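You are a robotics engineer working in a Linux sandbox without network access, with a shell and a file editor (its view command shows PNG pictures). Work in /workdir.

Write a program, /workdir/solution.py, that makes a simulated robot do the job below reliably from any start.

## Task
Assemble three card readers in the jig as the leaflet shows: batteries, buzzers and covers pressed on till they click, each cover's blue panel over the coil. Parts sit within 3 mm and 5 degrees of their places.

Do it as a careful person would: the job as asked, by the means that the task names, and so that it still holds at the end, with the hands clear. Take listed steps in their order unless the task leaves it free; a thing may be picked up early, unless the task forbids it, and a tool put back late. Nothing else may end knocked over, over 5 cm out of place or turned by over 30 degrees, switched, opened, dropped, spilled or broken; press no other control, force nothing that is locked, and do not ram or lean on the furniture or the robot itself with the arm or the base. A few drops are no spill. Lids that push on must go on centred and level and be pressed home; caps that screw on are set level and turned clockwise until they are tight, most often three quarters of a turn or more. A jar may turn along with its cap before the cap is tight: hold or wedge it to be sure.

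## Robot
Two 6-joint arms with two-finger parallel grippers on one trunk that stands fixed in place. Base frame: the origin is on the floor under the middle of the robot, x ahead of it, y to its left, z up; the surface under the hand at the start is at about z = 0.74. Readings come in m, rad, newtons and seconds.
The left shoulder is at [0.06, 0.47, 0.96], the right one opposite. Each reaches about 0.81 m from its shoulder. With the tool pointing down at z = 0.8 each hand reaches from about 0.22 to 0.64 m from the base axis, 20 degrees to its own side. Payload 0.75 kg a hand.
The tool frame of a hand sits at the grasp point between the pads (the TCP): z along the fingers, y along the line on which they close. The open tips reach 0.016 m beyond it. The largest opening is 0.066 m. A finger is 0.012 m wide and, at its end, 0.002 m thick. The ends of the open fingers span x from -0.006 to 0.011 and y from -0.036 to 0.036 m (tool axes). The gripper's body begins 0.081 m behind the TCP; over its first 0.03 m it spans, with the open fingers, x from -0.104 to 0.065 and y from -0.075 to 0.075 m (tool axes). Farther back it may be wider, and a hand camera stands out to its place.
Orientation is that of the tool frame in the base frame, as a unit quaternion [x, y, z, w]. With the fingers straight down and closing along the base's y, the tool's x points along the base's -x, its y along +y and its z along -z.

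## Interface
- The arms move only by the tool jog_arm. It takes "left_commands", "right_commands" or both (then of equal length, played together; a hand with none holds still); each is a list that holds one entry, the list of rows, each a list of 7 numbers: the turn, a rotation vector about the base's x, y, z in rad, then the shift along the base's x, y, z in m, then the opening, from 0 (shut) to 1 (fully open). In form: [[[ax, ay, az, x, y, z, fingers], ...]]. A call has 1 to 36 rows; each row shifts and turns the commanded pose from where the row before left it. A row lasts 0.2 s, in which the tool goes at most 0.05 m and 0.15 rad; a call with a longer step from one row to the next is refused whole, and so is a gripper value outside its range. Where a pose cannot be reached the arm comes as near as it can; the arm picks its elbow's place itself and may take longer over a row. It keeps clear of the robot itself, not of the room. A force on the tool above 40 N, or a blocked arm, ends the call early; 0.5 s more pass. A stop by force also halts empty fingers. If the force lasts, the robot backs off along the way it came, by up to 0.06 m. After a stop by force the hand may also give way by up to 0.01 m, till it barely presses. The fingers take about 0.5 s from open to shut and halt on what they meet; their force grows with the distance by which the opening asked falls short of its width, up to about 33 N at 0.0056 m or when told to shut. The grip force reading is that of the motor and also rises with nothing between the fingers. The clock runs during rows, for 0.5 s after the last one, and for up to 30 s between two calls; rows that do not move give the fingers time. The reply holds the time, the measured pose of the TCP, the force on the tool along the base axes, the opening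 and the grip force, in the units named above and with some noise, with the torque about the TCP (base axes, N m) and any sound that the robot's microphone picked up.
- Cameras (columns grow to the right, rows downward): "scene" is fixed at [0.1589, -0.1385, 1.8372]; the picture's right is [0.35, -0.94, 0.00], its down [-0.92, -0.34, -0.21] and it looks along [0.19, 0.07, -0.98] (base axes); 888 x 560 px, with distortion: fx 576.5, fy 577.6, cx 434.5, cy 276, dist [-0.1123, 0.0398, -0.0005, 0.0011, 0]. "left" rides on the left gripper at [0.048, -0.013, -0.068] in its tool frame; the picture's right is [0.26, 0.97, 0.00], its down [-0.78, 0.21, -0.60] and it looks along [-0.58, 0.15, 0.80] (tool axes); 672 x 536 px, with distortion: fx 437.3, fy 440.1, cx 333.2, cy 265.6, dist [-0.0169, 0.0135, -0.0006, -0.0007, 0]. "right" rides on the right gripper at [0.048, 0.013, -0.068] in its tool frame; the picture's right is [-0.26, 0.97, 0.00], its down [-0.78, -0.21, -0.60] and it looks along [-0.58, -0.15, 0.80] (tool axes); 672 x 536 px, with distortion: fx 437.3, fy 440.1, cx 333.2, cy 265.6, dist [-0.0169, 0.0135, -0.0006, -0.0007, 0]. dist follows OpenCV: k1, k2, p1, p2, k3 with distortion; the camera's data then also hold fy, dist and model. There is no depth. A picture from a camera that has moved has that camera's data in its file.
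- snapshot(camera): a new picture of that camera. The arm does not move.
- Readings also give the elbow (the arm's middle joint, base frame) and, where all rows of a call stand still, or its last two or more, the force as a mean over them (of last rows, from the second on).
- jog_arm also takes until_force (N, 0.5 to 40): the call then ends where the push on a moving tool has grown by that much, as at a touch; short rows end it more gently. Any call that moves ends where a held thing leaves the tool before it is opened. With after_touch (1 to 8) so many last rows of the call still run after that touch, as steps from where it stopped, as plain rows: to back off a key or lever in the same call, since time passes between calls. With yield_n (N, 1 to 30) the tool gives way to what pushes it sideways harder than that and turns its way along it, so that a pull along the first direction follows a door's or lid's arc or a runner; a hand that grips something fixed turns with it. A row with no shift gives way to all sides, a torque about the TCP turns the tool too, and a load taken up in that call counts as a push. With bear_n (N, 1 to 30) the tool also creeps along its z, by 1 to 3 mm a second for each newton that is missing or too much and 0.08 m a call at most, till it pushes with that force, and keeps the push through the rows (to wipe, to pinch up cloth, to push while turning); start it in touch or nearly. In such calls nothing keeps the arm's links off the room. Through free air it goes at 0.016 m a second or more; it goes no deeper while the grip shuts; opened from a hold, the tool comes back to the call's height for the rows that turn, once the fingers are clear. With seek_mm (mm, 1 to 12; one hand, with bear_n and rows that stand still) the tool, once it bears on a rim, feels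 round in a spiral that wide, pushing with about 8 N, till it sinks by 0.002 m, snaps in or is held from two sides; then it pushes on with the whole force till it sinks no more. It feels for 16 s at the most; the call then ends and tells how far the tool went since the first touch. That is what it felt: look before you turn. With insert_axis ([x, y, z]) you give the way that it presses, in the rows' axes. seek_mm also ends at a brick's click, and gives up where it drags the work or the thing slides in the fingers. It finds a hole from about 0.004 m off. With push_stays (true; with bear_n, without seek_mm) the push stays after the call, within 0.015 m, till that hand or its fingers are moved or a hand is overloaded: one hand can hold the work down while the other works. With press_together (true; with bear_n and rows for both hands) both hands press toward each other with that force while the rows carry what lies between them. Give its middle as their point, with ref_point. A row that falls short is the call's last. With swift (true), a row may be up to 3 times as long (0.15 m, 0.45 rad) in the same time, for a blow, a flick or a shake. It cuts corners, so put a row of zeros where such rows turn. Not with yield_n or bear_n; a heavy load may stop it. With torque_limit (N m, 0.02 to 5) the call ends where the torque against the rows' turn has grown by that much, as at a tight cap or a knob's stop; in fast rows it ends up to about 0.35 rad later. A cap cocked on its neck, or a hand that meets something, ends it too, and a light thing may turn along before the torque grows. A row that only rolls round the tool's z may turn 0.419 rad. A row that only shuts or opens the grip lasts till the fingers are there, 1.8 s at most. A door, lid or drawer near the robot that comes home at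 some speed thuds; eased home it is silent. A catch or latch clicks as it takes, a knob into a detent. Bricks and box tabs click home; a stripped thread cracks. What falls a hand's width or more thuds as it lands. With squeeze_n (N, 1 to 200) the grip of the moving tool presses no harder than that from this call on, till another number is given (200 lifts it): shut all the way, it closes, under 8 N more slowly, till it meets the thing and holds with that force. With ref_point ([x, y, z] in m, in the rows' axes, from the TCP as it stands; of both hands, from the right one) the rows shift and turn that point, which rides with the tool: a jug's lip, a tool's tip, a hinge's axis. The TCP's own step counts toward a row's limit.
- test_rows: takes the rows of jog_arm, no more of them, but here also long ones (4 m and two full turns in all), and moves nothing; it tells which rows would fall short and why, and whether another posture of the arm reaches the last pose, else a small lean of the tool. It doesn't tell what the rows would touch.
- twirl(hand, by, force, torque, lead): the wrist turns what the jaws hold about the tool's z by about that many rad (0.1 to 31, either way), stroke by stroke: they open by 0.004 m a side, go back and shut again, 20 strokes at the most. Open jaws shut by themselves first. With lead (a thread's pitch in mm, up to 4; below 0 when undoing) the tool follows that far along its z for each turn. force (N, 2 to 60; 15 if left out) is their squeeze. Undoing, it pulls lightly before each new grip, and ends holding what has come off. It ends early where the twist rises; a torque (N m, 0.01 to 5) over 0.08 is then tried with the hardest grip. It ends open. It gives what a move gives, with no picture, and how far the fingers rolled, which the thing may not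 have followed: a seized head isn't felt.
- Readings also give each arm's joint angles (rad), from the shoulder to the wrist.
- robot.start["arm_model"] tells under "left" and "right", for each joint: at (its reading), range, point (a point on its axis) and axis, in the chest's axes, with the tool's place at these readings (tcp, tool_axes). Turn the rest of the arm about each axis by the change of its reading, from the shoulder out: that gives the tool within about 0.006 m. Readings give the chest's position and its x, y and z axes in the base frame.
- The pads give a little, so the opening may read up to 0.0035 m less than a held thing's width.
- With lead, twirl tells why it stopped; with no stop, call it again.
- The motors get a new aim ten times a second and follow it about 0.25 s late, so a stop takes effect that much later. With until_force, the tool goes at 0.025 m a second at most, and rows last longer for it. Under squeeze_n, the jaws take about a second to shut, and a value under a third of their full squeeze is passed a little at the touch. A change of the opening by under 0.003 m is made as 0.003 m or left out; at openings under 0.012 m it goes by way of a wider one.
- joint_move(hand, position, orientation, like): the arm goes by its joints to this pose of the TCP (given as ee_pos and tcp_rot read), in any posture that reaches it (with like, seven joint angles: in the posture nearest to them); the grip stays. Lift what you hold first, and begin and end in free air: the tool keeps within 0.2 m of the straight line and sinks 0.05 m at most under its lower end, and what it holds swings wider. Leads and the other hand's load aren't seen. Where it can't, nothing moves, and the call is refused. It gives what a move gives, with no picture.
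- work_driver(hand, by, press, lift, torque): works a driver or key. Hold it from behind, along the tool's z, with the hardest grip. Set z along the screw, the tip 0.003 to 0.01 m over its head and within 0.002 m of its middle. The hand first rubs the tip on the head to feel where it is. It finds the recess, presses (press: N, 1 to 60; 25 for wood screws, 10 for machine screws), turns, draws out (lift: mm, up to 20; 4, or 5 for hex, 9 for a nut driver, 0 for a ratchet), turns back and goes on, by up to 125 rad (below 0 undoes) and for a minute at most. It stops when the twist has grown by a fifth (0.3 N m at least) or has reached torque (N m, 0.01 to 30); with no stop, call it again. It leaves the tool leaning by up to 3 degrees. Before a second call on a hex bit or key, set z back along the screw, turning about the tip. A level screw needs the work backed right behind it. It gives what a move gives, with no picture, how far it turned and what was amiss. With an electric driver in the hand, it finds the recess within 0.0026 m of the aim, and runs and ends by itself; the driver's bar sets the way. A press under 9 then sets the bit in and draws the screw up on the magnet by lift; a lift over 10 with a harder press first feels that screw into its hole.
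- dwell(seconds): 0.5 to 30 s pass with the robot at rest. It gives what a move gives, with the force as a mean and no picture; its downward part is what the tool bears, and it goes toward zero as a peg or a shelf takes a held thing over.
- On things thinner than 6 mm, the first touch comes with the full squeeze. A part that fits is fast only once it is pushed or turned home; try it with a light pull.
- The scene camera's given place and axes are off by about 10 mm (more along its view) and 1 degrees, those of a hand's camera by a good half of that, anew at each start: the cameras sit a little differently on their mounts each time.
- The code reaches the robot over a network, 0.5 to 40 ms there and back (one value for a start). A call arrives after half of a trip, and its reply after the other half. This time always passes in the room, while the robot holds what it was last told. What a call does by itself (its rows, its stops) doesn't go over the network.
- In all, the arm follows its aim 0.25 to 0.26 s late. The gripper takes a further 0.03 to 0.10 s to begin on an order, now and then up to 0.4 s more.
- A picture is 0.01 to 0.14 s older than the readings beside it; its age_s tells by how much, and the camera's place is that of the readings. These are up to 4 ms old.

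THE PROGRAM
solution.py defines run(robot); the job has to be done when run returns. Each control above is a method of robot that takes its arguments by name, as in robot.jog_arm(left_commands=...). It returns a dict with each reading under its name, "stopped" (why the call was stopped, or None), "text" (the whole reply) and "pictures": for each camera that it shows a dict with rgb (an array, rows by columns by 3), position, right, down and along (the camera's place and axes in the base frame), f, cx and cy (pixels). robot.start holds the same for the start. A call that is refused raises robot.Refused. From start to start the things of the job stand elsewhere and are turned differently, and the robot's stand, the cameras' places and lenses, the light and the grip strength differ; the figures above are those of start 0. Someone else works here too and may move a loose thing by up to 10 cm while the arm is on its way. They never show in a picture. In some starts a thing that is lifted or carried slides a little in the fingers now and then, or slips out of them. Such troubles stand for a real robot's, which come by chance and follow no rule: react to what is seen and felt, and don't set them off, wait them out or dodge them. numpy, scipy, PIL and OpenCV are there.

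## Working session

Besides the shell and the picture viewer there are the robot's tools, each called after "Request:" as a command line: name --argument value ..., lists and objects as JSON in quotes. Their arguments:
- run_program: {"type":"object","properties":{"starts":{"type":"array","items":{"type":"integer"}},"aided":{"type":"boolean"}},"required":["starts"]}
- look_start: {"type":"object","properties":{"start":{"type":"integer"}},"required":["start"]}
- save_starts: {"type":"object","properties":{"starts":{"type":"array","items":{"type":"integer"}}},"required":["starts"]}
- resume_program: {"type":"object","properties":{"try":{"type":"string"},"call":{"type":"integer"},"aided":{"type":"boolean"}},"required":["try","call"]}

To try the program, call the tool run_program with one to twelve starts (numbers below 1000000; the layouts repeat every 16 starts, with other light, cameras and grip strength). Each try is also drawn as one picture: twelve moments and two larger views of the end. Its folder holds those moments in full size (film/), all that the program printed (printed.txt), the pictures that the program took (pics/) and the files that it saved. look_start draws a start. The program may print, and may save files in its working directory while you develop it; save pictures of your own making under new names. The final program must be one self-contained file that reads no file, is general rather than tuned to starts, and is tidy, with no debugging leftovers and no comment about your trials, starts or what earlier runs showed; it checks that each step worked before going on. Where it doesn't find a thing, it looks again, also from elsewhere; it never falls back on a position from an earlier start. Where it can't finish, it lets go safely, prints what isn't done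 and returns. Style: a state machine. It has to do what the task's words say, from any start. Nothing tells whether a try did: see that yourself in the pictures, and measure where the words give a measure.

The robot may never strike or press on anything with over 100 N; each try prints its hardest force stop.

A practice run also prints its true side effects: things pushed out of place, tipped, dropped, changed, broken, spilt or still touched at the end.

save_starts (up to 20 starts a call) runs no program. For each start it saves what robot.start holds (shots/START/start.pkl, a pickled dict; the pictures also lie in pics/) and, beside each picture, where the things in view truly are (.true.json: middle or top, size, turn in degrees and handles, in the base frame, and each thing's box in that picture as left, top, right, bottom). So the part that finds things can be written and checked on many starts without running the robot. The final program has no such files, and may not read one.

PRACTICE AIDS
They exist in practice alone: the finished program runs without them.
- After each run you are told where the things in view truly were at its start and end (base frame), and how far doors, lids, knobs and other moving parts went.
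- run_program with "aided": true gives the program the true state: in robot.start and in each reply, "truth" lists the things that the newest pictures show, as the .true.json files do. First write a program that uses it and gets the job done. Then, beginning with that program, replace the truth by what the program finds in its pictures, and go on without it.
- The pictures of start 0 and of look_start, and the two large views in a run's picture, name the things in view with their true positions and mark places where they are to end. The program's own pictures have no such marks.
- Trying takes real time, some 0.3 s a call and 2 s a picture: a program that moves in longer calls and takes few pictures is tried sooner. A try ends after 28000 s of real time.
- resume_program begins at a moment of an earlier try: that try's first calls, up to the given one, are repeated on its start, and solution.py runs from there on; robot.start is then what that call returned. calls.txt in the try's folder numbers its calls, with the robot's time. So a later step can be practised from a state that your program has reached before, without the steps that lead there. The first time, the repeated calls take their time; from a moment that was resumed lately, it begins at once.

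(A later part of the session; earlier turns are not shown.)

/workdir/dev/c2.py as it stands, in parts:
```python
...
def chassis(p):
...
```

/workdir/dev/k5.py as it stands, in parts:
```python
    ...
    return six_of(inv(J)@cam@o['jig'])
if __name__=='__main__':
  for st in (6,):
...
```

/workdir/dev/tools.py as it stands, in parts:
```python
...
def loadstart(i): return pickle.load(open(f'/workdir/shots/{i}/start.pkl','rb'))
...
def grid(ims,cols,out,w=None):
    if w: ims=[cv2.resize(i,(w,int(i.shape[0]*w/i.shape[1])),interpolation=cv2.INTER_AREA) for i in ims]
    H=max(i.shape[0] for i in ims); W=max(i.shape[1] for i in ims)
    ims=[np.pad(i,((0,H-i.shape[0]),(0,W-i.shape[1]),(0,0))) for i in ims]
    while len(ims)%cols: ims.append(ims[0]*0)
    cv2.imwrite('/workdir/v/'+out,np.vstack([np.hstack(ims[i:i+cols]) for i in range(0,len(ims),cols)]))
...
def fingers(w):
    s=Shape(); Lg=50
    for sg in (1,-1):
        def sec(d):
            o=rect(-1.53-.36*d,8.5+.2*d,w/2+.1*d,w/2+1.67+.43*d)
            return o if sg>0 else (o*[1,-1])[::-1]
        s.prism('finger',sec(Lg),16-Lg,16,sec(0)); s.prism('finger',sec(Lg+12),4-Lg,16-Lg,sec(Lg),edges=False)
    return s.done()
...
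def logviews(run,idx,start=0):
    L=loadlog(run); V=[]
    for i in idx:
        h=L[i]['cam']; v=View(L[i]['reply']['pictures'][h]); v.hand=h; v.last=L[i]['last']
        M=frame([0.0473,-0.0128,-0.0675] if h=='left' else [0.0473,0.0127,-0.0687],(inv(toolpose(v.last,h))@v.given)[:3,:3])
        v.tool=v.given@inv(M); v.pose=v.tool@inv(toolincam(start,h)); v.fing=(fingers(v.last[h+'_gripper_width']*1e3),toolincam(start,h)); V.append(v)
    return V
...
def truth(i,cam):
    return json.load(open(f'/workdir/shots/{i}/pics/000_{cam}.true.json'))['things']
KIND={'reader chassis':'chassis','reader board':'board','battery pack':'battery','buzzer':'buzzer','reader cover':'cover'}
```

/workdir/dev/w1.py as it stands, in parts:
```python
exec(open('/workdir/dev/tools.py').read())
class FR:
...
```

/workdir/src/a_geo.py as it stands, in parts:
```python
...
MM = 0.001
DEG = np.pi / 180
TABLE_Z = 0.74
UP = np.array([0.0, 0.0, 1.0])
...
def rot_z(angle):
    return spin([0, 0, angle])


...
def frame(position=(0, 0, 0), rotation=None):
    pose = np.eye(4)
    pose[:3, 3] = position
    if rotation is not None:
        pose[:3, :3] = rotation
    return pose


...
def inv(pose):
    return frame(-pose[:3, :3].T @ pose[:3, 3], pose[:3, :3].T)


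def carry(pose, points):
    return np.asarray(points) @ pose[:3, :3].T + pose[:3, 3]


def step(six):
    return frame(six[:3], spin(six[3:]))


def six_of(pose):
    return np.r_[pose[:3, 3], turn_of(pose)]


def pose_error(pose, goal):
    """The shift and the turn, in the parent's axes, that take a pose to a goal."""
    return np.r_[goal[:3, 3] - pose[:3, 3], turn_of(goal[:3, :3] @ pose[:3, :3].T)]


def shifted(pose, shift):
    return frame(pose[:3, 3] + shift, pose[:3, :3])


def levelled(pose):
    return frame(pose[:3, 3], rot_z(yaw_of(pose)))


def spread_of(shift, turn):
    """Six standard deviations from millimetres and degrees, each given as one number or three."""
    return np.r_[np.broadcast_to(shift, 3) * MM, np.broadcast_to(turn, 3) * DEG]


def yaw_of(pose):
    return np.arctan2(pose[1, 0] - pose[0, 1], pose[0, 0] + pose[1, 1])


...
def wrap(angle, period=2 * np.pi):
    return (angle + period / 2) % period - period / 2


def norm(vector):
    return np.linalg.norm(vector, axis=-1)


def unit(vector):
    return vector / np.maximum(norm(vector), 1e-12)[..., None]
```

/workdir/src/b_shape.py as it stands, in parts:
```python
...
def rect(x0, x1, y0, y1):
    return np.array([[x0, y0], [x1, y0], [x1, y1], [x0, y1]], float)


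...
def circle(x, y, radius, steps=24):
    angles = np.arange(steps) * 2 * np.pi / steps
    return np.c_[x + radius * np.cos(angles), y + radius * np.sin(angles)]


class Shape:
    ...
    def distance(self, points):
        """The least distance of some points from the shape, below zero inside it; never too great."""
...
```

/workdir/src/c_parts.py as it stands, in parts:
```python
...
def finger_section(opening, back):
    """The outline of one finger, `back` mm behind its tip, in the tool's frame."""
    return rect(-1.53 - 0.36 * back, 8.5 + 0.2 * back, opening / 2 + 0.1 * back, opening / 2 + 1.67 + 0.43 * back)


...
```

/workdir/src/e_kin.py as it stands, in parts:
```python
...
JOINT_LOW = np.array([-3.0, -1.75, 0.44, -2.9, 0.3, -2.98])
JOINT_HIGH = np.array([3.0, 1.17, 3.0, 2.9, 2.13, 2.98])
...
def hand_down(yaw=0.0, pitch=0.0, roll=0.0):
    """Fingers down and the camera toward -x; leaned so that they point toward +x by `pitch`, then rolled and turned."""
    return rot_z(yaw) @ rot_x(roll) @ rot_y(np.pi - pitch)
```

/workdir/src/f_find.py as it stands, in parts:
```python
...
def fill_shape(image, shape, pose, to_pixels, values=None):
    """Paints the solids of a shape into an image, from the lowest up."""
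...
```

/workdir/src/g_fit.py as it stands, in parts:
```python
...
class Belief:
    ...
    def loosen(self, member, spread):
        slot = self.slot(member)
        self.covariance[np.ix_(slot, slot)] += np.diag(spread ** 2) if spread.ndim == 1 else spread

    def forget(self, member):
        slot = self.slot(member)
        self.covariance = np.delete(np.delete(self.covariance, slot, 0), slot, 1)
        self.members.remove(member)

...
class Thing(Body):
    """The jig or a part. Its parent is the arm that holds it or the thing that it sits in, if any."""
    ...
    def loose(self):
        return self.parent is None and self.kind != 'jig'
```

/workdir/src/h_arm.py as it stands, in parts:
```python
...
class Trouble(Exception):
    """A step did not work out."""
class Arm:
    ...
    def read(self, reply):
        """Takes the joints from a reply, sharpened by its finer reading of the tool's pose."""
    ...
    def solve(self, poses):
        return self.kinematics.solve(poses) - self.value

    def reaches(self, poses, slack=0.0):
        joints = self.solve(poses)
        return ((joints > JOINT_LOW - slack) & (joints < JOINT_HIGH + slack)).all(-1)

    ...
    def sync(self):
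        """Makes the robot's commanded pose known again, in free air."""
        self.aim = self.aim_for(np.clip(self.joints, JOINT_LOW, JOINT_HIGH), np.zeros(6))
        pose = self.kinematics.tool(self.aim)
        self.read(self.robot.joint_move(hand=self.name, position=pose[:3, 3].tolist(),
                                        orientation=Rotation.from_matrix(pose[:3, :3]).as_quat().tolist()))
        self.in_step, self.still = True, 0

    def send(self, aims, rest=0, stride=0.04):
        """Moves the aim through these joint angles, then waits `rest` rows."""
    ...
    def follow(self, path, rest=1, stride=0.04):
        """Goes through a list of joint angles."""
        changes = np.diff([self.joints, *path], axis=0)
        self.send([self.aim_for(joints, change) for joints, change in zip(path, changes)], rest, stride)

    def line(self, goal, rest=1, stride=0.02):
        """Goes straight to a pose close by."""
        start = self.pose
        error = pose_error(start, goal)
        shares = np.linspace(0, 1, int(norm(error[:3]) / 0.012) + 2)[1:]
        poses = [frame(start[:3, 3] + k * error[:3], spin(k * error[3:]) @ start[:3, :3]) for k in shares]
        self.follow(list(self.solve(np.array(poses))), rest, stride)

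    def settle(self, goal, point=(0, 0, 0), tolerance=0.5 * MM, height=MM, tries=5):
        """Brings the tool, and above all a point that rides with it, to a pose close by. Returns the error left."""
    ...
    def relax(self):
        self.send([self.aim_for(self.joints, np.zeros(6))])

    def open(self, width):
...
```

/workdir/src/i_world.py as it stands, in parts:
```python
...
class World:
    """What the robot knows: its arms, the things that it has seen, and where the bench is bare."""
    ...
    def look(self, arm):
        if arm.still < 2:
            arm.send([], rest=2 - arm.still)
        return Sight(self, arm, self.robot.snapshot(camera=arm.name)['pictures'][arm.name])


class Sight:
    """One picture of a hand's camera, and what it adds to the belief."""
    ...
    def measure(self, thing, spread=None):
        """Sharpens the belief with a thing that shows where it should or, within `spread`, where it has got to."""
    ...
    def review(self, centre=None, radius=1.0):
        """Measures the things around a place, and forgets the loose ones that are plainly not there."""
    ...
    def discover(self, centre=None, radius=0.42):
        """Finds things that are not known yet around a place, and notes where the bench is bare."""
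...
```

```bash
cd /workdir; cat > src/j_plan.py <<'E'


# ---------------------------------------------------------------- planning

HOVER = 35 * MM
TIP = np.array([3.5, 0, 16]) * MM
STAGING_COST = 6.0

# Where a part is gripped, in mm: (yaw of the hand, width) pairs, places along it, lowest tip, rolls in degrees.
GRIPS = {
    'chassis': (((90, 54), (270, 54)), (0, -20, 20), 2.0, (0, -5, 5)),
    'board': (((90, 42), (270, 42)), (-3,), -1.2, (0,)),
    'battery': (((90, 18), (0, 32)), (0,), 6.5, (0, -10, 10)),
    'buzzer': (((0, 16),), (0,), 6.5, (0,)),
    'cover': (((90, 54), (270, 54)), (0, -20, 20), 6.0, (0, -6, 6, -12, 12)),
}


def rim_points(outline, z, spacing):
    """Points round a polygon at a height, all in mm, as metres."""
    runs = [np.linspace(a, b, int(norm(b - a) / spacing) + 2)[:-1] for a, b in zip(outline, np.roll(outline, -1, 0))]
    points = np.vstack(runs)
    return np.c_[points, np.full(len(points), z)] * MM


def finger_points(opening):
    half = np.vstack([rim_points(finger_section(opening / MM, back), 16 - back, 3 + back / 4)
                      for back in (0, 2, 4, 7, 10, 14, 19, 25, 32, 40, 50, 62)])
    return np.vstack([half, half * [1, -1, 1]])


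BODY_POINTS = np.vstack([rim_points(rect(-30, 65, -75, 75), -81, 10), rim_points(rect(-102, -30, -25, 25), -95, 10),
                         rim_points(rect(-111, 65, -25, 25), -117, 12), rim_points(rect(-45, 65, -75, 75), -125, 15),
                         rim_points(circle(0, 0, 55, 12), -200, 40)])


def hull_points(shape):
    outline = rect(shape.low[0], shape.high[0], shape.low[1], shape.high[1]) / MM
    return np.vstack([rim_points(outline, z / MM, 8) for z in (shape.low[2], shape.high[2])])


def view_cost(tools):
    """Leaning hands and grazing views are both worse."""
    lean = np.arccos(np.clip(-tools[..., 2, 2], -1, 1))
    slant = np.arccos(np.clip(0.47 * tools[..., 2, 0] - 0.88 * tools[..., 2, 2], -1, 1))
    return (lean / (35 * DEG)) ** 2 + (np.maximum(slant - 45 * DEG, 0) / (18 * DEG)) ** 2


class Grasp:
    """The tool's pose in a part's frame as the fingers close, and once the part has settled between them."""

    def __init__(self, yaw, pitch, roll, width, along, lowest):
        def placed(rotation):
            pose = frame(rotation=rotation)
            tips = carry(pose, finger_points(width))[:, 2].min()
            return frame(np.r_[[0, along] - carry(pose, TIP - 2 * MM * UP)[:2], lowest - tips], rotation)

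        self.pose, self.held, self.width = placed(hand_down(yaw, pitch, roll)), placed(hand_down(yaw, pitch)), width
        self.cost = view_cost(self.held) + (roll / (5 * DEG)) ** 2 + (along / 0.016) ** 2 + 0.3 * (width < 0.02)


def grasps_of(kind):
    sides, places, lowest, rolls = GRIPS[kind]
    return [Grasp(yaw * DEG, pitch * DEG, roll * DEG, width * MM, along * MM, lowest * MM)
            for yaw, width in sides for pitch in range(-40, 51, 5) for roll in rolls for along in places]


class Move:
    """One pick and place: to a seat or, with none, to a spot on the bench."""

    def __init__(self, cost, arm, part, grasp, turn, seat=None, spot=None):
        self.cost, self.arm, self.part, self.grasp, self.turn = cost, arm, part, grasp, turn
        self.seat, self.spot = seat, spot

    @property
    def tool(self):
        return self.part.pose @ self.turn @ self.grasp.pose


class Planner:
    def __init__(self, world):
        self.world = world
        self.grasps = {kind: grasps_of(kind) for kind in GRIPS}
        self.turns = {kind: np.array([frame(rotation=rot_z(2 * np.pi * k / count)) for k in range(count)])
                      for kind, count in SYMMETRY.items()}
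        self.fingers = {}

    def gap(self, points, skip=()):
        """The least distance of some points from the known things and from the leaflet behind the jig."""
        jig = self.world.jig
        x, y, z = (points - (jig.pose[:3, 3] if jig else [0.45, 0, TABLE_Z])).T
        gap = np.maximum.reduce([0.08 + 0.25 * z - x, np.abs(y) - (0.26 if jig else 0.45), z - 0.32]).min()
        low, high = points.min(0), points.max(0)
        for thing in self.world.things:
            if thing not in skip and not isinstance(thing.parent, Arm):
                pose = thing.pose
                middle = carry(pose, thing.shape.middle)
                if norm(middle - np.clip(middle, low, high)) < thing.shape.radius + 0.02:
                    gap = min(gap, thing.shape.distance(carry(inv(pose), points)))
        return gap

    def finger_gap(self, tool, opening, skip=()):
        key = round(opening / MM)
        if key not in self.fingers:
            self.fingers[key] = finger_points(key * MM)
        return self.gap(carry(tool, self.fingers[key]), skip)

    def body_gap(self, tool):
        points = carry(tool, BODY_POINTS)
        return min(self.gap(points), points[:, 2].min() - TABLE_Z)

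    def opening(self, tool, width, part):
        """The widest useful opening at which the hand fits round a part on the bench, or None."""
        if self.body_gap(tool) > 6 * MM:
            for spare in (12, 8, 5):
                opening = min(width + spare * MM, WIDEST)
                if self.finger_gap(tool, opening, [part]) > 1.5 * MM:
                    return opening
        return None

    def fits_seat(self, tool, width, margin=0.3 * MM):
        return self.body_gap(tool) > 15 * margin and all(
            self.finger_gap(tool, width + spare) > margin for spare in (0, 4 * MM))

    @staticmethod
    def strain(arm, tools):
        """How near the arm is to its limits at these poses; infinite where it cannot work."""
        joints, above = arm.solve(tools), tools.copy()
        above[..., 2, 3] += HOVER
        excess = [0.9 - joints[..., 2], np.abs(joints[..., 5]) - 2.6, 0.6 - joints[..., 4], joints[..., 4] - 1.9]
        return np.where(arm.reaches(tools) & arm.reaches(above), ((np.maximum(excess, 0) / 0.25) ** 2).sum(0), np.inf)

    def options(self, arm, kind, pose, held, fits):
        """For each grasp the cost and the best of the part's like turns, with the part at this pose."""
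        grasps, turns = self.grasps[kind], self.turns[kind]
        tools = pose @ turns[:, None] @ np.array([grasp.held if held else grasp.pose for grasp in grasps])
        strains = self.strain(arm, tools)
        costs, best = np.full(len(grasps), np.inf), np.zeros(len(grasps), int)
        for g in np.flatnonzero(np.isfinite(strains).any(0)):
            for t in np.argsort(strains[:, g]):
                if np.isfinite(strains[t, g]) and fits(tools[t, g], grasps[g].width):
                    costs[g], best[g] = strains[t, g], t
                    break
        return costs, best

    def spots(self, part):
        """Poses on the bare bench, as [place, yaw], and whether there is room for the part and the fingers."""
        world = self.world
        free = cv2.morphologyEx(world.bare.astype(np.uint8), cv2.MORPH_CLOSE, np.ones((2, 2), np.uint8))
        for thing in world.things:
            if thing is not part and not isinstance(thing.parent, Arm):
                covered = fill_shape(np.zeros_like(free), thing.shape, thing.pose,
                                     lambda points: (points[:, :2] - AREA_LOW) / MAP_CELL)
                free[covered > 0] = 0
        room = cv2.distanceTransform(np.pad(free, 1), cv2.DIST_L2, 5)[1:-1, 1:-1] * MAP_CELL
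        places = world.cells[::2, ::2][room[::2, ::2] > part.shape.high[0] + 0.01]
        poses = np.tile(np.array([frame(rotation=rot_z(yaw)) for yaw in np.arange(24) * 15 * DEG]), (len(places), 1, 1, 1))
        poses[..., :2, 3], poses[..., 2, 3] = places[:, None], TABLE_Z
        outline = rim_points(rect(*np.outer(part.shape.high[:2] / MM, [-1, 1]).ravel()), 0, 12)
        points = poses[..., None, :2, 3] + outline[:, :2] @ poses[..., :2, :2].swapaxes(-1, -2)
        cells = np.clip(np.round((points - AREA_LOW) / MAP_CELL).astype(int), 0, np.array(room.shape[::-1]) - 1)
        room = room[cells[..., 1], cells[..., 0]].min(-1)
        behind = (points[..., 0].max(-1) > world.jig.pose[0, 3] + 0.06)
        return poses, np.where((room > 0.012) & ~behind, (np.maximum(0.03 - room, 0) / 0.012) ** 2, np.inf)

    def via_spots(self, kind, poses, open_spots, ends, held):
        """The cheapest grasp between each spot and one end of a journey: its cost, arm and number."""
        grasps, count = self.grasps[kind], SYMMETRY[kind]
        best = np.full(open_spots.shape + (3,), np.inf)
        for a, (arm, costs) in enumerate(zip(self.world.arms, ends)):
            for g in np.argsort(costs)[:14]:
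                if np.isfinite(costs[g]):
                    cost = np.full(open_spots.shape, np.inf)
                    cost[open_spots] = costs[g] + self.strain(arm, poses[open_spots] @ (grasps[g].held if held else grasps[g].pose))
                    cost = np.tile(cost.reshape(len(cost), count, -1).min(1), count)
                    better = cost < best[..., 0]
                    best[better] = np.c_[cost[better], np.tile([a, g], (better.sum(), 1))]
        return best

    def next_move(self, parts, seats):
        """The cheapest way to bring one of these parts to one of these seats, or nearer to it."""
        kind, arms = parts[0].kind, self.world.arms
        grasps, turns = self.grasps[kind], self.turns[kind]
        own = np.array([grasp.cost for grasp in grasps])
        picks = {part: [self.options(arm, kind, part.pose, False, lambda t, w: self.opening(t, w, part))
                        for arm in arms] for part in parts}
        drops = {seat: [self.options(arm, kind, seat.pose, True, self.fits_seat)[0] + own for arm in arms]
                 for seat in seats}
        moves = []
        for part in parts:
            for seat in seats:
                for arm, (costs, best), drop in zip(arms, picks[part], drops[seat]):
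                    g = np.argmin(costs + drop)
                    cost = costs[g] + drop[g] + 2 * part.failures + seat.failures
                    moves.append(Move(cost, arm, part, grasps[g], turns[best[g]], seat=seat))
        if min(move.cost for move in moves) > STAGING_COST:
            for part in parts:
                moves += self.staged_moves(part, picks[part], np.min([drops[seat] + 0 for seat in seats], 0), own)
        move = min(moves, key=lambda move: move.cost)
        return move if np.isfinite(move.cost) else None

    def staged_moves(self, part, picks, drops, own):
        """The first half of the cheapest journey by way of the bench, as a list of one move or none."""
        kind, arms = part.kind, self.world.arms
        grasps = self.grasps[kind]
        poses, crowding = self.spots(part)
        if len(poses) == 0:
            return []
        first = self.via_spots(kind, poses, np.isfinite(crowding), [costs + 0.6 * own for costs, _ in picks], True)
        second = self.via_spots(kind, poses, np.isfinite(crowding), drops, False)
        total = crowding + first[..., 0] + second[..., 0] + STAGING_COST + 2 * part.failures
        for index in zip(*np.unravel_index(np.argsort(total, axis=None)[:400], total.shape)):
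            if not np.isfinite(total[index]):
                break
            (a, g), (b, h) = first[index][1:].astype(int), second[index][1:].astype(int)
            if all(self.best_tool(arm, kind, poses[index], grasp.held, lambda t: self.opening(t, grasp.width, part))
                   is not None for arm, grasp in ((arms[a], grasps[g]), (arms[b], grasps[h]))):
                return [Move(total[index], arms[a], part, grasps[g], self.turns[kind][picks[a][1][g]], spot=poses[index])]
        return []

    def best_tool(self, arm, kind, pose, hold, fits):
        """The tool's best pose, among a part's like turns, for the part at a pose with the tool at `hold` in it."""
        tools = pose @ self.turns[kind] @ hold
        strains = self.strain(arm, tools) + 0.02 * norm(arm.solve(tools) - arm.joints)
        return next((tools[k] for k in np.argsort(strains) if np.isfinite(strains[k]) and fits(tools[k])), None)

    def route(self, arm, goal):
        """Joint angles through which an arm reaches a pose, well clear of everything."""
        load = carry(arm.held.value, hull_points(arm.held.shape)) if arm.held else np.zeros((0, 3))
        hand = np.vstack([BODY_POINTS, finger_points(max(arm.width, arm.grip * WIDEST))[::3], load])

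        def clearance(joints):
            points = carry(arm.tool(joints), hand)
            return min(self.gap(points), points[:, 2].min() - TABLE_Z - 0.02)

        def drawn_in(pose, height, back):
            inward = unit(np.r_[arm.kinematics.shoulder[:2] - pose[:2, 3], 0])
            return shifted(pose, back * inward + max(height - pose[2, 3], 0) * UP)

        start, end = arm.pose, arm.solve(goal)
        needed, routes = min(0.016, clearance(arm.joints), clearance(end)) - 0.002, []
        for rise, back in ((None, 0), (0, 0), (0.025, 0), (0.05, 0.02), (0.07, 0.08), (0.1, 0.16)):
            height = min(max(start[2, 3], goal[2, 3]), 0.85) + (rise or 0)
            vias = [] if rise is None else [drawn_in(pose, height, back) for pose in (start, goal)]
            knots = [arm.joints] + [np.clip(arm.solve(via), JOINT_LOW, JOINT_HIGH) for via in vias] + [end]
            path = np.vstack([np.linspace(a, b, int(np.abs(b - a).max() / 0.06) + 3) for a, b in zip(knots, knots[1:])])
            routes.append((min(map(clearance, path)), knots[1:]))
            if routes[-1][0] >= needed:
                break
        return max(routes, key=lambda route: route[0])[1]
E
cat > src/k_job.py <<'E'


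# ----------------------------------------------------------------- the job

ORDER = ('chassis', 'board', 'battery', 'buzzer', 'cover')
PRESSED = ('battery', 'buzzer', 'cover')
SEAT_PLACES = {'board': (0, 22, 11.9), 'battery': (-12.5, -30.1, 8.9), 'buzzer': (12.5, -32.05, 8.9),
               'cover': (0, 0, 8.9)}
RIMS = {'chassis': 6.3 * MM, 'board': 6.1 * MM, 'battery': 5 * MM, 'buzzer': 5.2 * MM, 'cover': 9.1 * MM}
LOOKOUTS = ((0.29, 0.1, -12), (0.29, 0.31, -12), (0.29, 0.52, -12), (0.42, 0.5, 0), (0.41, 0.3, 0), (0.38, 0.12, 0))


class Seat:
    """The place of one part: a nest of the jig, or a place in that nest's chassis."""

    def __init__(self, world, kind, nest, chassis=None):
        self.world, self.kind, self.nest, self.chassis = world, kind, nest, chassis
        place = SEAT_PLACES[kind] if chassis else ((nest - 1) * NEST_PITCH, 0, PAD_TOP)
        self.place, self.part, self.done, self.failures = frame(np.array(place) * MM), None, False, 0

    @property
    def base(self):
        return self.chassis.part if self.chassis else self.world.jig

    @property
    def pose(self):
        return self.base.pose @ self.place

    def offset(self, pose):
        """The shift and turn of a part at this pose from where it belongs."""
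        between = inv(self.pose) @ pose
        yaw = yaw_of(between)
        turn = yaw - wrap(yaw, 2 * np.pi / SYMMETRY[self.kind])
        return six_of(between @ frame(rotation=rot_z(-turn)))


class Job:
    """The state machine. Each state is a method that returns the next one."""

    def __init__(self, robot):
        self.robot, self.world = robot, World(robot)
        self.planner = Planner(self.world)
        nests = [Seat(self.world, 'chassis', nest) for nest in range(3)]
        self.seats = nests + [Seat(self.world, kind, nest.nest, nest) for kind in ORDER[1:] for nest in nests]
        self.move, self.troubles = None, 0

    def run(self):
        state = self.survey
        while state:
            try:
                state = state()
            except Trouble as trouble:
                print(f'{state.__name__}: {trouble}')
                self.troubles += 1
                state = self.recover if self.troubles < 6 else None

    # Getting about

    def park(self, arm):
        if not arm.parked:
            self.go(arm, frame([0.28, 0.47 * arm.side, 0.97], hand_down()))
            arm.parked = True

    def go(self, arm, goal):
        if not arm.in_step:
            arm.sync()
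        arm.parked = False
        arm.follow(self.planner.route(arm, goal), rest=2)

    def travel(self, arm, goal):
        for other in self.world.arms:
            if other is not arm:
                self.park(other)
        self.go(arm, goal)

    def rise(self, arm, height=HOVER):
        arm.line(shifted(arm.pose, height * UP), rest=2)

    def look_out(self, arm, x, y, pitch, yaw=0.0):
        arm.grip = 0.0 if arm.calibrated else 1.0
        self.travel(arm, frame([x, y * arm.side, 0.95], hand_down(yaw * arm.side * DEG, pitch * DEG)))
        self.world.look(arm).review().discover()

    # States

    def survey(self):
        world = self.world
        for arm in world.arms:
            Sight(world, arm, self.robot.start['pictures'][arm.name]).review().discover()
        for arm in world.arms[::-1]:
            for number, lookout in enumerate(LOOKOUTS):
                if number < 2 or not world.jig or any(world.count(kind) < 3 for kind in ORDER):
                    self.look_out(arm, *lookout)
        return self.choose

    def choose(self):
        waiting = [seat for seat in self.seats if not seat.done]
        if not waiting:
            return self.finish
        kind = waiting[0].kind
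        if not self.world.loose(kind):
            return self.search
        self.move = self.planner.next_move(self.world.loose(kind), [seat for seat in waiting if seat.kind == kind])
        if self.move is None:
            raise Trouble(f'no way to bring a {kind} to its place')
        return self.approach

    def search(self):
        kind = next(seat.kind for seat in self.seats if not seat.done)
        for arm in self.world.arms:
            for lookout in LOOKOUTS:
                self.look_out(arm, *lookout)
                if self.world.loose(kind):
                    return self.choose
        raise Trouble(f'no {kind} in sight')

    def approach(self):
        arm, part, grasp = self.move.arm, self.move.part, self.move.grasp
        arm.grip = min(1.0, (grasp.width + 12 * MM) / WIDEST)
        self.travel(arm, shifted(self.move.tool, HOVER * UP))
        expected = part.middle
        sight = self.world.look(arm).review(expected, 0.1).discover(expected, 0.13)
        if part not in sight.seen:
            part.failures += 1
            return self.choose
        opening = self.planner.opening(self.move.tool, grasp.width, part)
        if opening is None or not arm.reaches(self.move.tool, 0.05):
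            return self.choose
        arm.open(opening)
        return self.grip

    def grip(self):
        arm, part, grasp = self.move.arm, self.move.part, self.move.grasp
        tips = carry(grasp.pose, finger_points(grasp.width))[:, 2].min()
        above = shifted(self.move.tool, (part.shape.high[2] - tips + 3 * MM) * UP)
        arm.line(above)
        arm.settle(above, TIP, 1.5 * MM, 2 * MM)
        if not self.world.look(arm).measure(part, NUDGED):
            self.rise(arm)
            part.failures += 1
            return self.choose
        goal = shifted(self.move.tool, max(0, TABLE_Z - part.pose[2, 3] - tips) * UP)
        arm.settle(shifted(goal, (above[2, 3] - goal[2, 3]) * UP), TIP, MM, 2 * MM)
        arm.line(goal)
        error = arm.settle(goal, TIP, MM, 0.5 * MM, 3)
        if abs(error[2]) > 2 * MM:
            raise Trouble(f'the fingers do not get down beside the {part.kind}')
        arm.relax()
        arm.open(0)
        if not -4.5 * MM < arm.width - grasp.width < 2 * MM:
            raise Trouble(f'the fingers did not close on the {part.kind}')
        hold = inv(arm.pose) @ part.pose
        hold = frame(hold[:3, 3] * [1, 0, 1], inv(self.move.turn @ grasp.held)[:3, :3])
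        part.put(arm.pose @ hold, spread_of((1.5, 1.5, 1.5), (3, 3, 2)), arm)
        arm.held = part
        self.rise(arm)
        self.check_hold(self.world.look(arm))
        return self.align if self.move.seat else self.set_down

    def check_hold(self, sight):
        arm = sight.arm
        if arm.width < self.move.grasp.width - 6 * MM:
            raise Trouble(f'the {arm.held.kind} left the fingers')
        self.world.belief.loosen(arm.held, 0.1 * SLIPPED)
        return sight.measure(arm.held, spread_of(3, 5))

    def placing(self, pose):
        """The tool's pose that puts the held part at this pose."""
        arm, part = self.move.arm, self.move.part
        tools = pose @ self.planner.turns[part.kind] @ inv(part.value)
        return tools[np.argmin(norm(arm.solve(tools) - arm.joints))]

    def set_down(self):
        arm, part, width = self.move.arm, self.move.part, self.move.grasp.width
        spot = self.move.spot
        goal = self.planner.best_tool(arm, part.kind, spot, inv(part.value), lambda t: self.planner.opening(t, width, part))
        if goal is None:
            goal = self.placing(spot)
        self.travel(arm, shifted(goal, HOVER * UP))
        sight = self.world.look(arm)
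        self.check_hold(sight)
        sight.review(spot[:3, 3], 0.1).discover(spot[:3, 3], 0.13)
        goal = self.placing(spot)
        arm.line(shifted(goal, 3 * MM * UP))
        arm.settle(shifted(goal, 3 * MM * UP), part.value[:3, 3], 1.5 * MM, MM)
        arm.line(shifted(goal, -2 * MM * UP), stride=0.004)
        arm.relax()
        pose = levelled(part.pose)
        pose[2, 3] = TABLE_Z
        arm.open(width + 8 * MM)
        arm.held = None
        part.put(pose, spread_of((3, 3, 0.3), (0.2, 0.2, 4)))
        self.rise(arm)
        self.world.look(arm).review(pose[:3, 3], 0.1)
        return self.choose

    def align(self):
        arm, part, seat, width = self.move.arm, self.move.part, self.move.seat, self.move.grasp.width
        goal = self.planner.best_tool(arm, part.kind, seat.pose, inv(part.value),
                                      lambda tool: self.planner.fits_seat(tool, width, 0))
        if goal is None:
            print('no best tool')
            goal = self.placing(seat.pose)
        self.travel(arm, shifted(goal, HOVER * UP))
        for height in (RIMS[part.kind] + 4 * MM, RIMS[part.kind] + 2 * MM):
            sight = self.world.look(arm)
            self.check_hold(sight)
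            sight.review(seat.pose[:3, 3], 0.08)
            goal = shifted(self.placing(seat.pose), height * UP)
            if norm(pose_error(arm.pose, goal)[:3]) > 8 * MM:
                arm.line(goal)
            arm.settle(goal, part.value[:3, 3])
        return self.insert

    def insert(self):
        arm, part, seat = self.move.arm, self.move.part, self.move.seat
        goal = self.placing(seat.pose)
        arm.line(shifted(goal, -1.5 * MM * UP), stride=0.003)
        print('  lowered', np.round(seat.offset(part.pose) * [1e3, 1e3, 1e3, 57, 57, 57], 1))
        joints, clicks = arm.joints, arm.clicks
        for force in (4, 8, 13, 19, 26) if part.kind in PRESSED else (4,):
            arm.send([arm.lean(joints, part.pose[:3, 3], -force * UP)], rest=1, stride=0.006)
            print('  pressed', force, np.round(seat.offset(part.pose) * [1e3, 1e3, 1e3, 57, 57, 57], 1), arm.clicks)
            if arm.clicks > clicks:
                break
        arm.relax()
        return self.release

    def release(self):
        arm, part, seat = self.move.arm, self.move.part, self.move.seat
        arm.open(self.move.grasp.width + 4 * MM)
        arm.held, seat.part, seat.done = None, part, True
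        offset = seat.offset(part.pose)
        pose = seat.pose @ inv(step(offset)) @ inv(seat.pose) @ part.pose
        part.put(pose, spread_of((0.5, 0.5, 2), (1.5, 1.5, 1)), seat.base)
        self.rise(arm)
        sight = self.world.look(arm)
        seen = sight.measure(self.world.jig), sight.measure(seat.base), sight.measure(part, spread_of(3, 5))
        sight.review(seat.pose[:3, 3], 0.08)
        print('  seated', seen, np.round(seat.offset(part.pose) * [1e3, 1e3, 1e3, 57, 57, 57], 1))
        return self.choose

    def recover(self):
        arm = self.move.arm
        if arm.held:
            self.world.forget(arm.held)
            arm.held = None
        arm.grip = min(1.0, (self.move.grasp.width + 8 * MM) / WIDEST)
        arm.jog([np.zeros(6)] + [[0, 0, 0, 0, 0, 0.015]] * 3)
        arm.sync()
        self.world.look(arm).review().discover()
        return self.choose

    def finish(self):
        for arm in self.world.arms:
            self.park(arm)


def run(robot):
    Job(robot).run()
E
cat > dev/p1.py <<'E'
# offline planner test on the true layouts
exec(open('/workdir/dev/tools.py').read())
class FR:
    def __init__(s,i): s.start=loadstart(i)
def layout(i):
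    T={}
    for c in ('scene','left','right'):
        for t in truth(i,c):
            if t['name'] in KIND: T[tuple(t['centre'])]=t
    return list(T.values())
def setup(i):
    j=Job(FR(i)); w=j.world; T=layout(i)
    B=np.array([t['centre'] for t in T if t['name']=='reader board'])
    jx,jy=B[:,0].mean()+0.1465,B[:,1].mean()-0.2445
    w.jig=Thing(w.belief,'jig',frame([jx,jy,0.741],rot_z(-np.pi/2)),STEADY); w.things.append(w.jig)
    for t in T: w.things.append(Thing(w.belief,KIND[t['name']],frame([*t['centre'][:2],t['foot_top_z'][0]],rot_z(t['yaw']*DEG)),STEADY))
    x,y=w.cells[...,0],w.cells[...,1]
    w.bare=(x>jx-0.235)&(x<jx+0.2)&(np.abs(y-jy)<0.6)&~((np.abs(x-B[:,0].mean())<0.04)&(np.abs(y-B[:,1].mean())<0.14))
    return j
if __name__=='__main__':
  for i in [int(a) for a in sys.argv[1:]]:
    j=setup(i); w=j.world; t0=time.time(); out=[]
    for n in range(40):
        try: st=j.choose()
        except Trouble as e:
            out.append('FAIL '+str(e)); s=next(s for s in j.seats if not s.done); p=w.loose(s.kind)[0]; out.append(str(p.pose[:2,3])); s.part,s.done=p,True; p.put(s.pose,STEADY,s.base); continue
        if st==j.finish: break
        m=j.move; pitch=np.degrees(np.arcsin(-m.grasp.held[2,0]))
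        if m.seat: m.seat.part,m.seat.done=m.part,True; m.part.put(m.seat.pose,STEADY,m.seat.base); out.append('%s%d%s:%.0f/%.1f'%(m.part.kind[:2],m.seat.nest,m.arm.name[0].upper(),pitch,m.cost))
        else: m.part.put(m.spot,STEADY); out.append('[%s %s %.0f %.2f,%.2f]'%(m.part.kind[:2],m.arm.name[0].upper(),pitch,*m.spot[:2,3]))
    print(i,'jig',w.jig.pose[:2,3],'%.0fs'%(time.time()-t0),' '.join(out))
E
python3 dev/p1.py 0 6 14 11
```

```text
Traceback (most recent call last):
  File "/workdir/dev/p1.py", line 24, in <module>
    try: st=j.choose()
            ~~~~~~~~^^
  File "/workdir/src/k_job.py", line 103, in choose
    self.move = self.planner.next_move(self.world.loose(kind), [seat for seat in waiting if seat.kind == kind])
                ~~~~~~~~~~~~~~~~~~~~~~^^^^^^^^^^^^^^^^^^^^^^^^^^^^^^^^^^^^^^^^^^^^^^^^^^^^^^^^^^^^^^^^^^^^^^^^^
  File "/workdir/src/j_plan.py", line 198, in next_move
    moves += self.staged_moves(part, picks[part], np.min([drops[seat] + 0 for seat in seats], 0), own)
                                                          ~~~~~~~~~~~~^~~
TypeError: can only concatenate list (not "int") to list
```

```bash
cd /workdir; sed -i 's/np.min(\[drops\[seat\] + 0 for seat in seats\], 0)/np.min(list(drops.values()), 0)/' src/j_plan.py; python3 dev/p1.py 0 1 2 3 4 5 6 7 > /tmp/o1 2>&1 & cd /workdir; python3 dev/p1.py 8 9 10 11 12 13 14 15 > /tmp/o2 2>&1; wait; cat /tmp/o1 /tmp/o2
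```

```text
0 jig [ 0.509 -0.044] 10s ch0L:-15/0.3 FAIL no way to bring a chassis to its place [0.552 0.274] FAIL no way to bring a chassis to its place [0.467 0.373] bo0L:-20/0.5 [bo L 0 0.32,0.00] bo2R:-5/0.1 [bo L 0 0.32,0.01] bo1R:-20/0.5 ba2R:0/0.0 ba0L:-10/0.1 ba1R:-15/0.2 bu2R:0/0.3 bu1R:-5/0.3 bu0R:-25/0.8 co2R:0/0.0 co1R:20/0.4 [co R 0 0.33,-0.08] co0L:-15/0.3
1 jig [0.511 0.056] 11s ch0L:0/0.0 ch1L:-15/0.2 ch2L:-40/3.7 bo0L:0/0.0 bo1L:-20/0.8 [bo L -5 0.35,-0.03] bo2R:-25/0.6 ba0L:0/0.0 ba1L:-5/0.0 ba2R:-15/0.2 bu0L:0/0.3 bu2R:-10/0.4 bu1R:-25/0.9 co2R:-20/0.4 [co R 0 0.36,0.00] co0L:0/0.0 [co R 5 0.37,-0.05] co1L:-15/0.2
2 jig [0.51  0.057] 14s ch0L:0/0.0 ch1L:15/0.4 [ch L 15 0.39,-0.04] ch2R:-20/0.4 bo0L:0/0.0 bo1L:-15/0.9 [bo L -5 0.36,0.00] bo2R:-25/0.6 ba0L:0/0.0 ba1L:-5/0.0 ba2R:-20/0.6 bu0L:-5/0.3 bu1L:-10/0.4 bu2R:-10/0.4 co2R:-20/0.4 [co R 0 0.34,-0.01] co0L:0/0.0 [co R 0 0.36,0.01] co1L:-15/0.2
3 jig [0.508 0.005] 11s ch0L:-5/0.0 ch1L:20/3.9 [ch L -10 0.32,-0.05] ch2R:-5/0.1 bo0L:-10/0.1 bo1L:-40/1.3 [bo L 0 0.32,-0.03] bo2R:-10/0.2 ba2R:-5/0.0 ba0L:-10/0.2 ba1R:-25/0.6 bu0L:0/0.3 bu2R:0/0.3 bu1L:-20/0.6 co2R:-5/0.1 co1R:-35/1.0 [co R -15 0.37,0.03] co0L:-5/0.0
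4 jig [ 0.559 -0.044] 11s ch0L:-30/0.8 [ch L -25 0.41,-0.07] ch2R:-10/0.1 [ch L -30 0.43,-0.06] ch1R:-30/0.9 bo0L:-35/1.2 [bo L 5 0.39,-0.01] bo2R:-15/0.2 [bo L 5 0.40,-0.01] bo1R:-35/1.3 ba2R:-5/0.0 ba0L:-20/0.4 ba1R:30/2.1 bu2R:0/0.3 bu1R:-15/0.5 bu0L:20/0.7 co2R:-10/0.1 co1R:-30/0.9 [co R 0 0.39,-0.10] co0L:-30/0.8
5 jig [ 0.509 -0.093] 11s ch1R:15/0.2 ch0L:-35/1.0 [ch L 5 0.35,-0.03] ch2R:0/0.0 bo1R:-25/0.6 bo0L:-40/1.4 [bo L 0 0.34,-0.03] bo2R:0/0.0 ba2R:0/0.0 ba1R:0/0.0 ba0L:-20/0.3 bu1R:0/0.3 bu2R:0/0.3 FAIL no way to bring a buzzer to its place [ 0.585 -0.302] co2R:0/0.0 co1R:10/0.1 co0R:-40/1.4
6 jig [ 0.46  -0.095] 12s ch0L:-20/0.4 FAIL no way to bring a chassis to its place [0.47  0.144] FAIL no way to bring a chassis to its place [0.299 0.351] bo1R:-15/0.2 bo0L:-25/0.6 [bo L 0 0.28,-0.04] bo2R:0/0.0 ba1R:0/0.0 ba2R:0/0.0 ba0R:-10/0.1 bu1R:0/0.3 bu2R:0/0.3 bu0R:-30/1.0 co1R:0/0.0 co2R:0/0.0 co0R:-35/1.1
7 jig [ 0.508 -0.144] 15s [ch L -10 0.45,0.06] ch0R:-30/0.8 [ch L 0 0.45,0.06] ch1R:-30/0.8 [ch L -10 0.45,0.06] ch2R:-25/1.4 bo1R:-5/0.1 [bo L -10 0.47,0.05] bo0R:-25/0.6 [bo L -10 0.47,0.05] bo2R:-25/0.8 ba1R:0/0.0 ba2R:0/0.0 FAIL no way to bring a battery to its place [ 0.636 -0.398] bu1R:0/0.3 bu2R:0/0.3 bu0R:-5/0.3 co1R:0/0.0 co2R:0/0.0 co0R:-35/1.3
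8 jig [0.459 0.056] 10s ch0L:0/0.0 ch1L:5/0.0 ch2L:-30/1.0 bo0L:0/0.0 bo1L:-5/0.6 bo2L:-35/1.4 ba0L:0/0.0 ba1L:0/0.0 ba2R:-5/0.0 bu2R:0/0.3 bu0L:-15/0.5 bu1R:-20/0.6 co2R:-10/0.1 co1R:-40/1.9 [co R -20 0.31,0.07] co0L:0/0.0
9 jig [ 0.509 -0.044] 13s ch0L:-15/0.3 [ch L -25 0.35,-0.09] ch2R:0/0.0 [ch L -25 0.35,-0.09] ch1R:-15/0.3 bo0L:-20/0.5 [bo L 15 0.33,-0.09] bo2R:-5/0.1 [bo L -20 0.33,-0.09] bo1R:-20/0.5 ba2R:0/0.0 ba0L:-5/0.0 ba1R:-15/0.2 bu2R:0/0.3 bu1R:-5/0.3 bu0R:-25/0.8 co2R:0/0.0 co1R:-15/0.3 [co R 0 0.35,-0.07] co0L:-15/0.3
10 jig [0.46  0.005] 13s ch0L:0/0.0 ch1L:-15/0.3 [ch L 50 0.29,-0.15] ch2R:0/0.0 bo0L:0/0.0 bo1L:-35/1.1 [bo L -10 0.30,-0.08] bo2R:0/0.0 ba2R:0/0.0 ba0L:0/0.0 ba1L:-5/0.0 bu0L:0/0.3 bu2R:-5/0.3 bu1R:-10/0.4 co2R:0/0.0 co1R:-20/0.4 [co R 40 0.30,-0.04] co0L:0/0.0
11 jig [ 0.559 -0.144] 12s ch0R:50/8.1 FAIL no way to bring a chassis to its place [0.466 0.288] FAIL no way to bring a chassis to its place [0.637 0.138] bo1R:-15/0.2 [bo L -20 0.40,-0.08] bo2R:10/0.1 [bo L -15 0.40,-0.08] bo0R:-35/1.1 ba2R:0/0.0 ba0R:-30/0.7 [ba L -15 0.37,-0.07] ba1R:-5/0.0 bu1R:0/0.3 bu2R:0/0.3 bu0R:-15/0.5 co2R:0/0.0 co1R:-10/0.1 co0R:-30/0.7
12 jig [ 0.46  -0.095] 14s ch0L:-20/0.6 [ch L 15 0.27,-0.11] ch1R:0/0.0 [ch L 15 0.27,-0.11] ch2R:0/0.0 bo1R:-15/0.2 bo0L:-25/0.6 [bo L 10 0.28,-0.08] bo2R:0/0.0 ba1R:0/0.0 ba2R:0/0.0 ba0R:-10/0.1 bu1R:0/0.3 bu2R:0/0.3 bu0R:-10/0.4 co1R:0/0.0 co2R:0/0.0 co0R:-35/1.0
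13 jig [ 0.509 -0.044] 14s ch0L:-15/0.3 [ch L -10 0.33,-0.07] ch2R:0/0.0 [ch L 10 0.33,-0.07] ch1R:-15/0.3 bo0L:-20/0.5 [bo L 5 0.33,-0.04] bo2R:-5/0.1 [bo L 5 0.33,-0.05] bo1R:-20/0.5 ba2R:0/0.0 ba0L:-5/0.1 ba1R:-15/0.2 bu2R:0/0.3 bu1R:-5/0.3 bu0L:-10/0.4 co2R:-5/0.0 co1R:-20/0.3 [co R -5 0.35,-0.07] co0L:-15/0.3
14 jig [ 0.56  -0.095] 9s ch0L:45/5.9 FAIL no way to bring a chassis to its place [0.555 0.223] FAIL no way to bring a chassis to its place [0.536 0.383] bo1R:-40/1.6 [bo L -10 0.39,-0.04] bo2R:-5/0.1 FAIL no way to bring a board to its place [0.413 0.228] ba2R:0/0.0 ba1R:-15/0.2 ba0L:-35/2.1 bu2R:0/0.3 bu1R:-10/0.4 bu0R:-25/0.8 co2R:5/0.0 co1R:20/0.4 FAIL no way to bring a cover to its place [ 0.713 -0.346]
15 jig [ 0.508 -0.045] 13s ch0L:-15/0.3 FAIL no way to bring a chassis to its place [0.514 0.18 ] FAIL no way to bring a chassis to its place [0.519 0.274] bo0L:-20/0.5 [bo L -10 0.34,-0.05] bo2R:-5/0.1 [bo L -10 0.34,-0.05] bo1R:-20/0.5 ba2R:0/0.0 ba0L:-5/0.0 ba1R:-15/0.2 bu2R:0/0.3 bu1R:-5/0.3 bu0L:20/0.7 co2R:0/0.0 co1R:-15/0.3 [co R -25 0.33,-0.08] co0L:-15/0.3
```

```bash
cd /workdir; cat > /tmp/a.py <<'E'
exec(open('/workdir/dev/p1.py').read().split("if __name__")[0])
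for i in range(16):
    t=[t for t in truth(i,'scene') if t['name']=='leaflet'][0]; j=setup(i).world.jig.pose[:2,3]
    print(i,np.array(t['centre'][:2])-j,{k:v for k,v in t.items() if k not in('name','box','centre')})
ims=[cv2.imread(f'/workdir/shots/{i}/pics/000_{h}.png')[::-1,::-1] for i,h in ((7,'left'),(7,'right'),(5,'right'),(14,'left'),(14,'right'),(11,'left'))]
grid(ims,3,'a.png',w=560)
E
python3 /tmp/a.py
```

```text
0 [0.16  0.031] {'size': [0.42, 0.121, 0.295], 'yaw': -94.0, 'tilt': 0, 'foot_top_z': [0.74, 1.035]}
1 [0.174 0.002] {'size': [0.42, 0.121, 0.295], 'yaw': -89.0, 'tilt': 0, 'foot_top_z': [0.74, 1.035]}
2 [0.172 0.003] {'size': [0.42, 0.121, 0.295], 'yaw': -90.0, 'tilt': 0, 'foot_top_z': [0.74, 1.035]}
3 [0.158 0.02 ] {'size': [0.42, 0.121, 0.295], 'yaw': -89.0, 'tilt': 0, 'foot_top_z': [0.74, 1.035]}
4 [ 0.162 -0.027] {'size': [0.42, 0.121, 0.295], 'yaw': -88.0, 'tilt': 0, 'foot_top_z': [0.74, 1.035]}
5 [ 0.178 -0.004] {'size': [0.42, 0.121, 0.295], 'yaw': -90.0, 'tilt': 0, 'foot_top_z': [0.74, 1.035]}
6 [0.151 0.007] {'size': [0.42, 0.121, 0.295], 'yaw': -90.0, 'tilt': 0, 'foot_top_z': [0.74, 1.035]}
7 [0.164 0.04 ] {'size': [0.42, 0.121, 0.295], 'yaw': -87.0, 'tilt': 0, 'foot_top_z': [0.74, 1.035]}
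8 [0.154 0.004] {'size': [0.42, 0.121, 0.295], 'yaw': -89.0, 'tilt': 0, 'foot_top_z': [0.74, 1.035]}
9 [0.166 0.041] {'size': [0.42, 0.121, 0.295], 'yaw': -89.0, 'tilt': 0, 'foot_top_z': [0.74, 1.035]}
10 [0.167 0.023] {'size': [0.42, 0.121, 0.295], 'yaw': -93.0, 'tilt': 0, 'foot_top_z': [0.74, 1.035]}
11 [0.172 0.004] {'size': [0.42, 0.121, 0.295], 'yaw': -90.0, 'tilt': 0, 'foot_top_z': [0.74, 1.035]}
12 [0.172 0.005] {'size': [0.42, 0.121, 0.295], 'yaw': -90.0, 'tilt': 0, 'foot_top_z': [0.74, 1.035]}
13 [0.178 0.085] {'size': [0.42, 0.121, 0.295], 'yaw': -90.0, 'tilt': 0, 'foot_top_z': [0.74, 1.035]}
14 [0.169 0.037] {'size': [0.42, 0.121, 0.295], 'yaw': -91.0, 'tilt': 0, 'foot_top_z': [0.74, 1.035]}
15 [0.165 0.004] {'size': [0.42, 0.121, 0.295], 'yaw': -88.0, 'tilt': 0, 'foot_top_z': [0.74, 1.035]}
```

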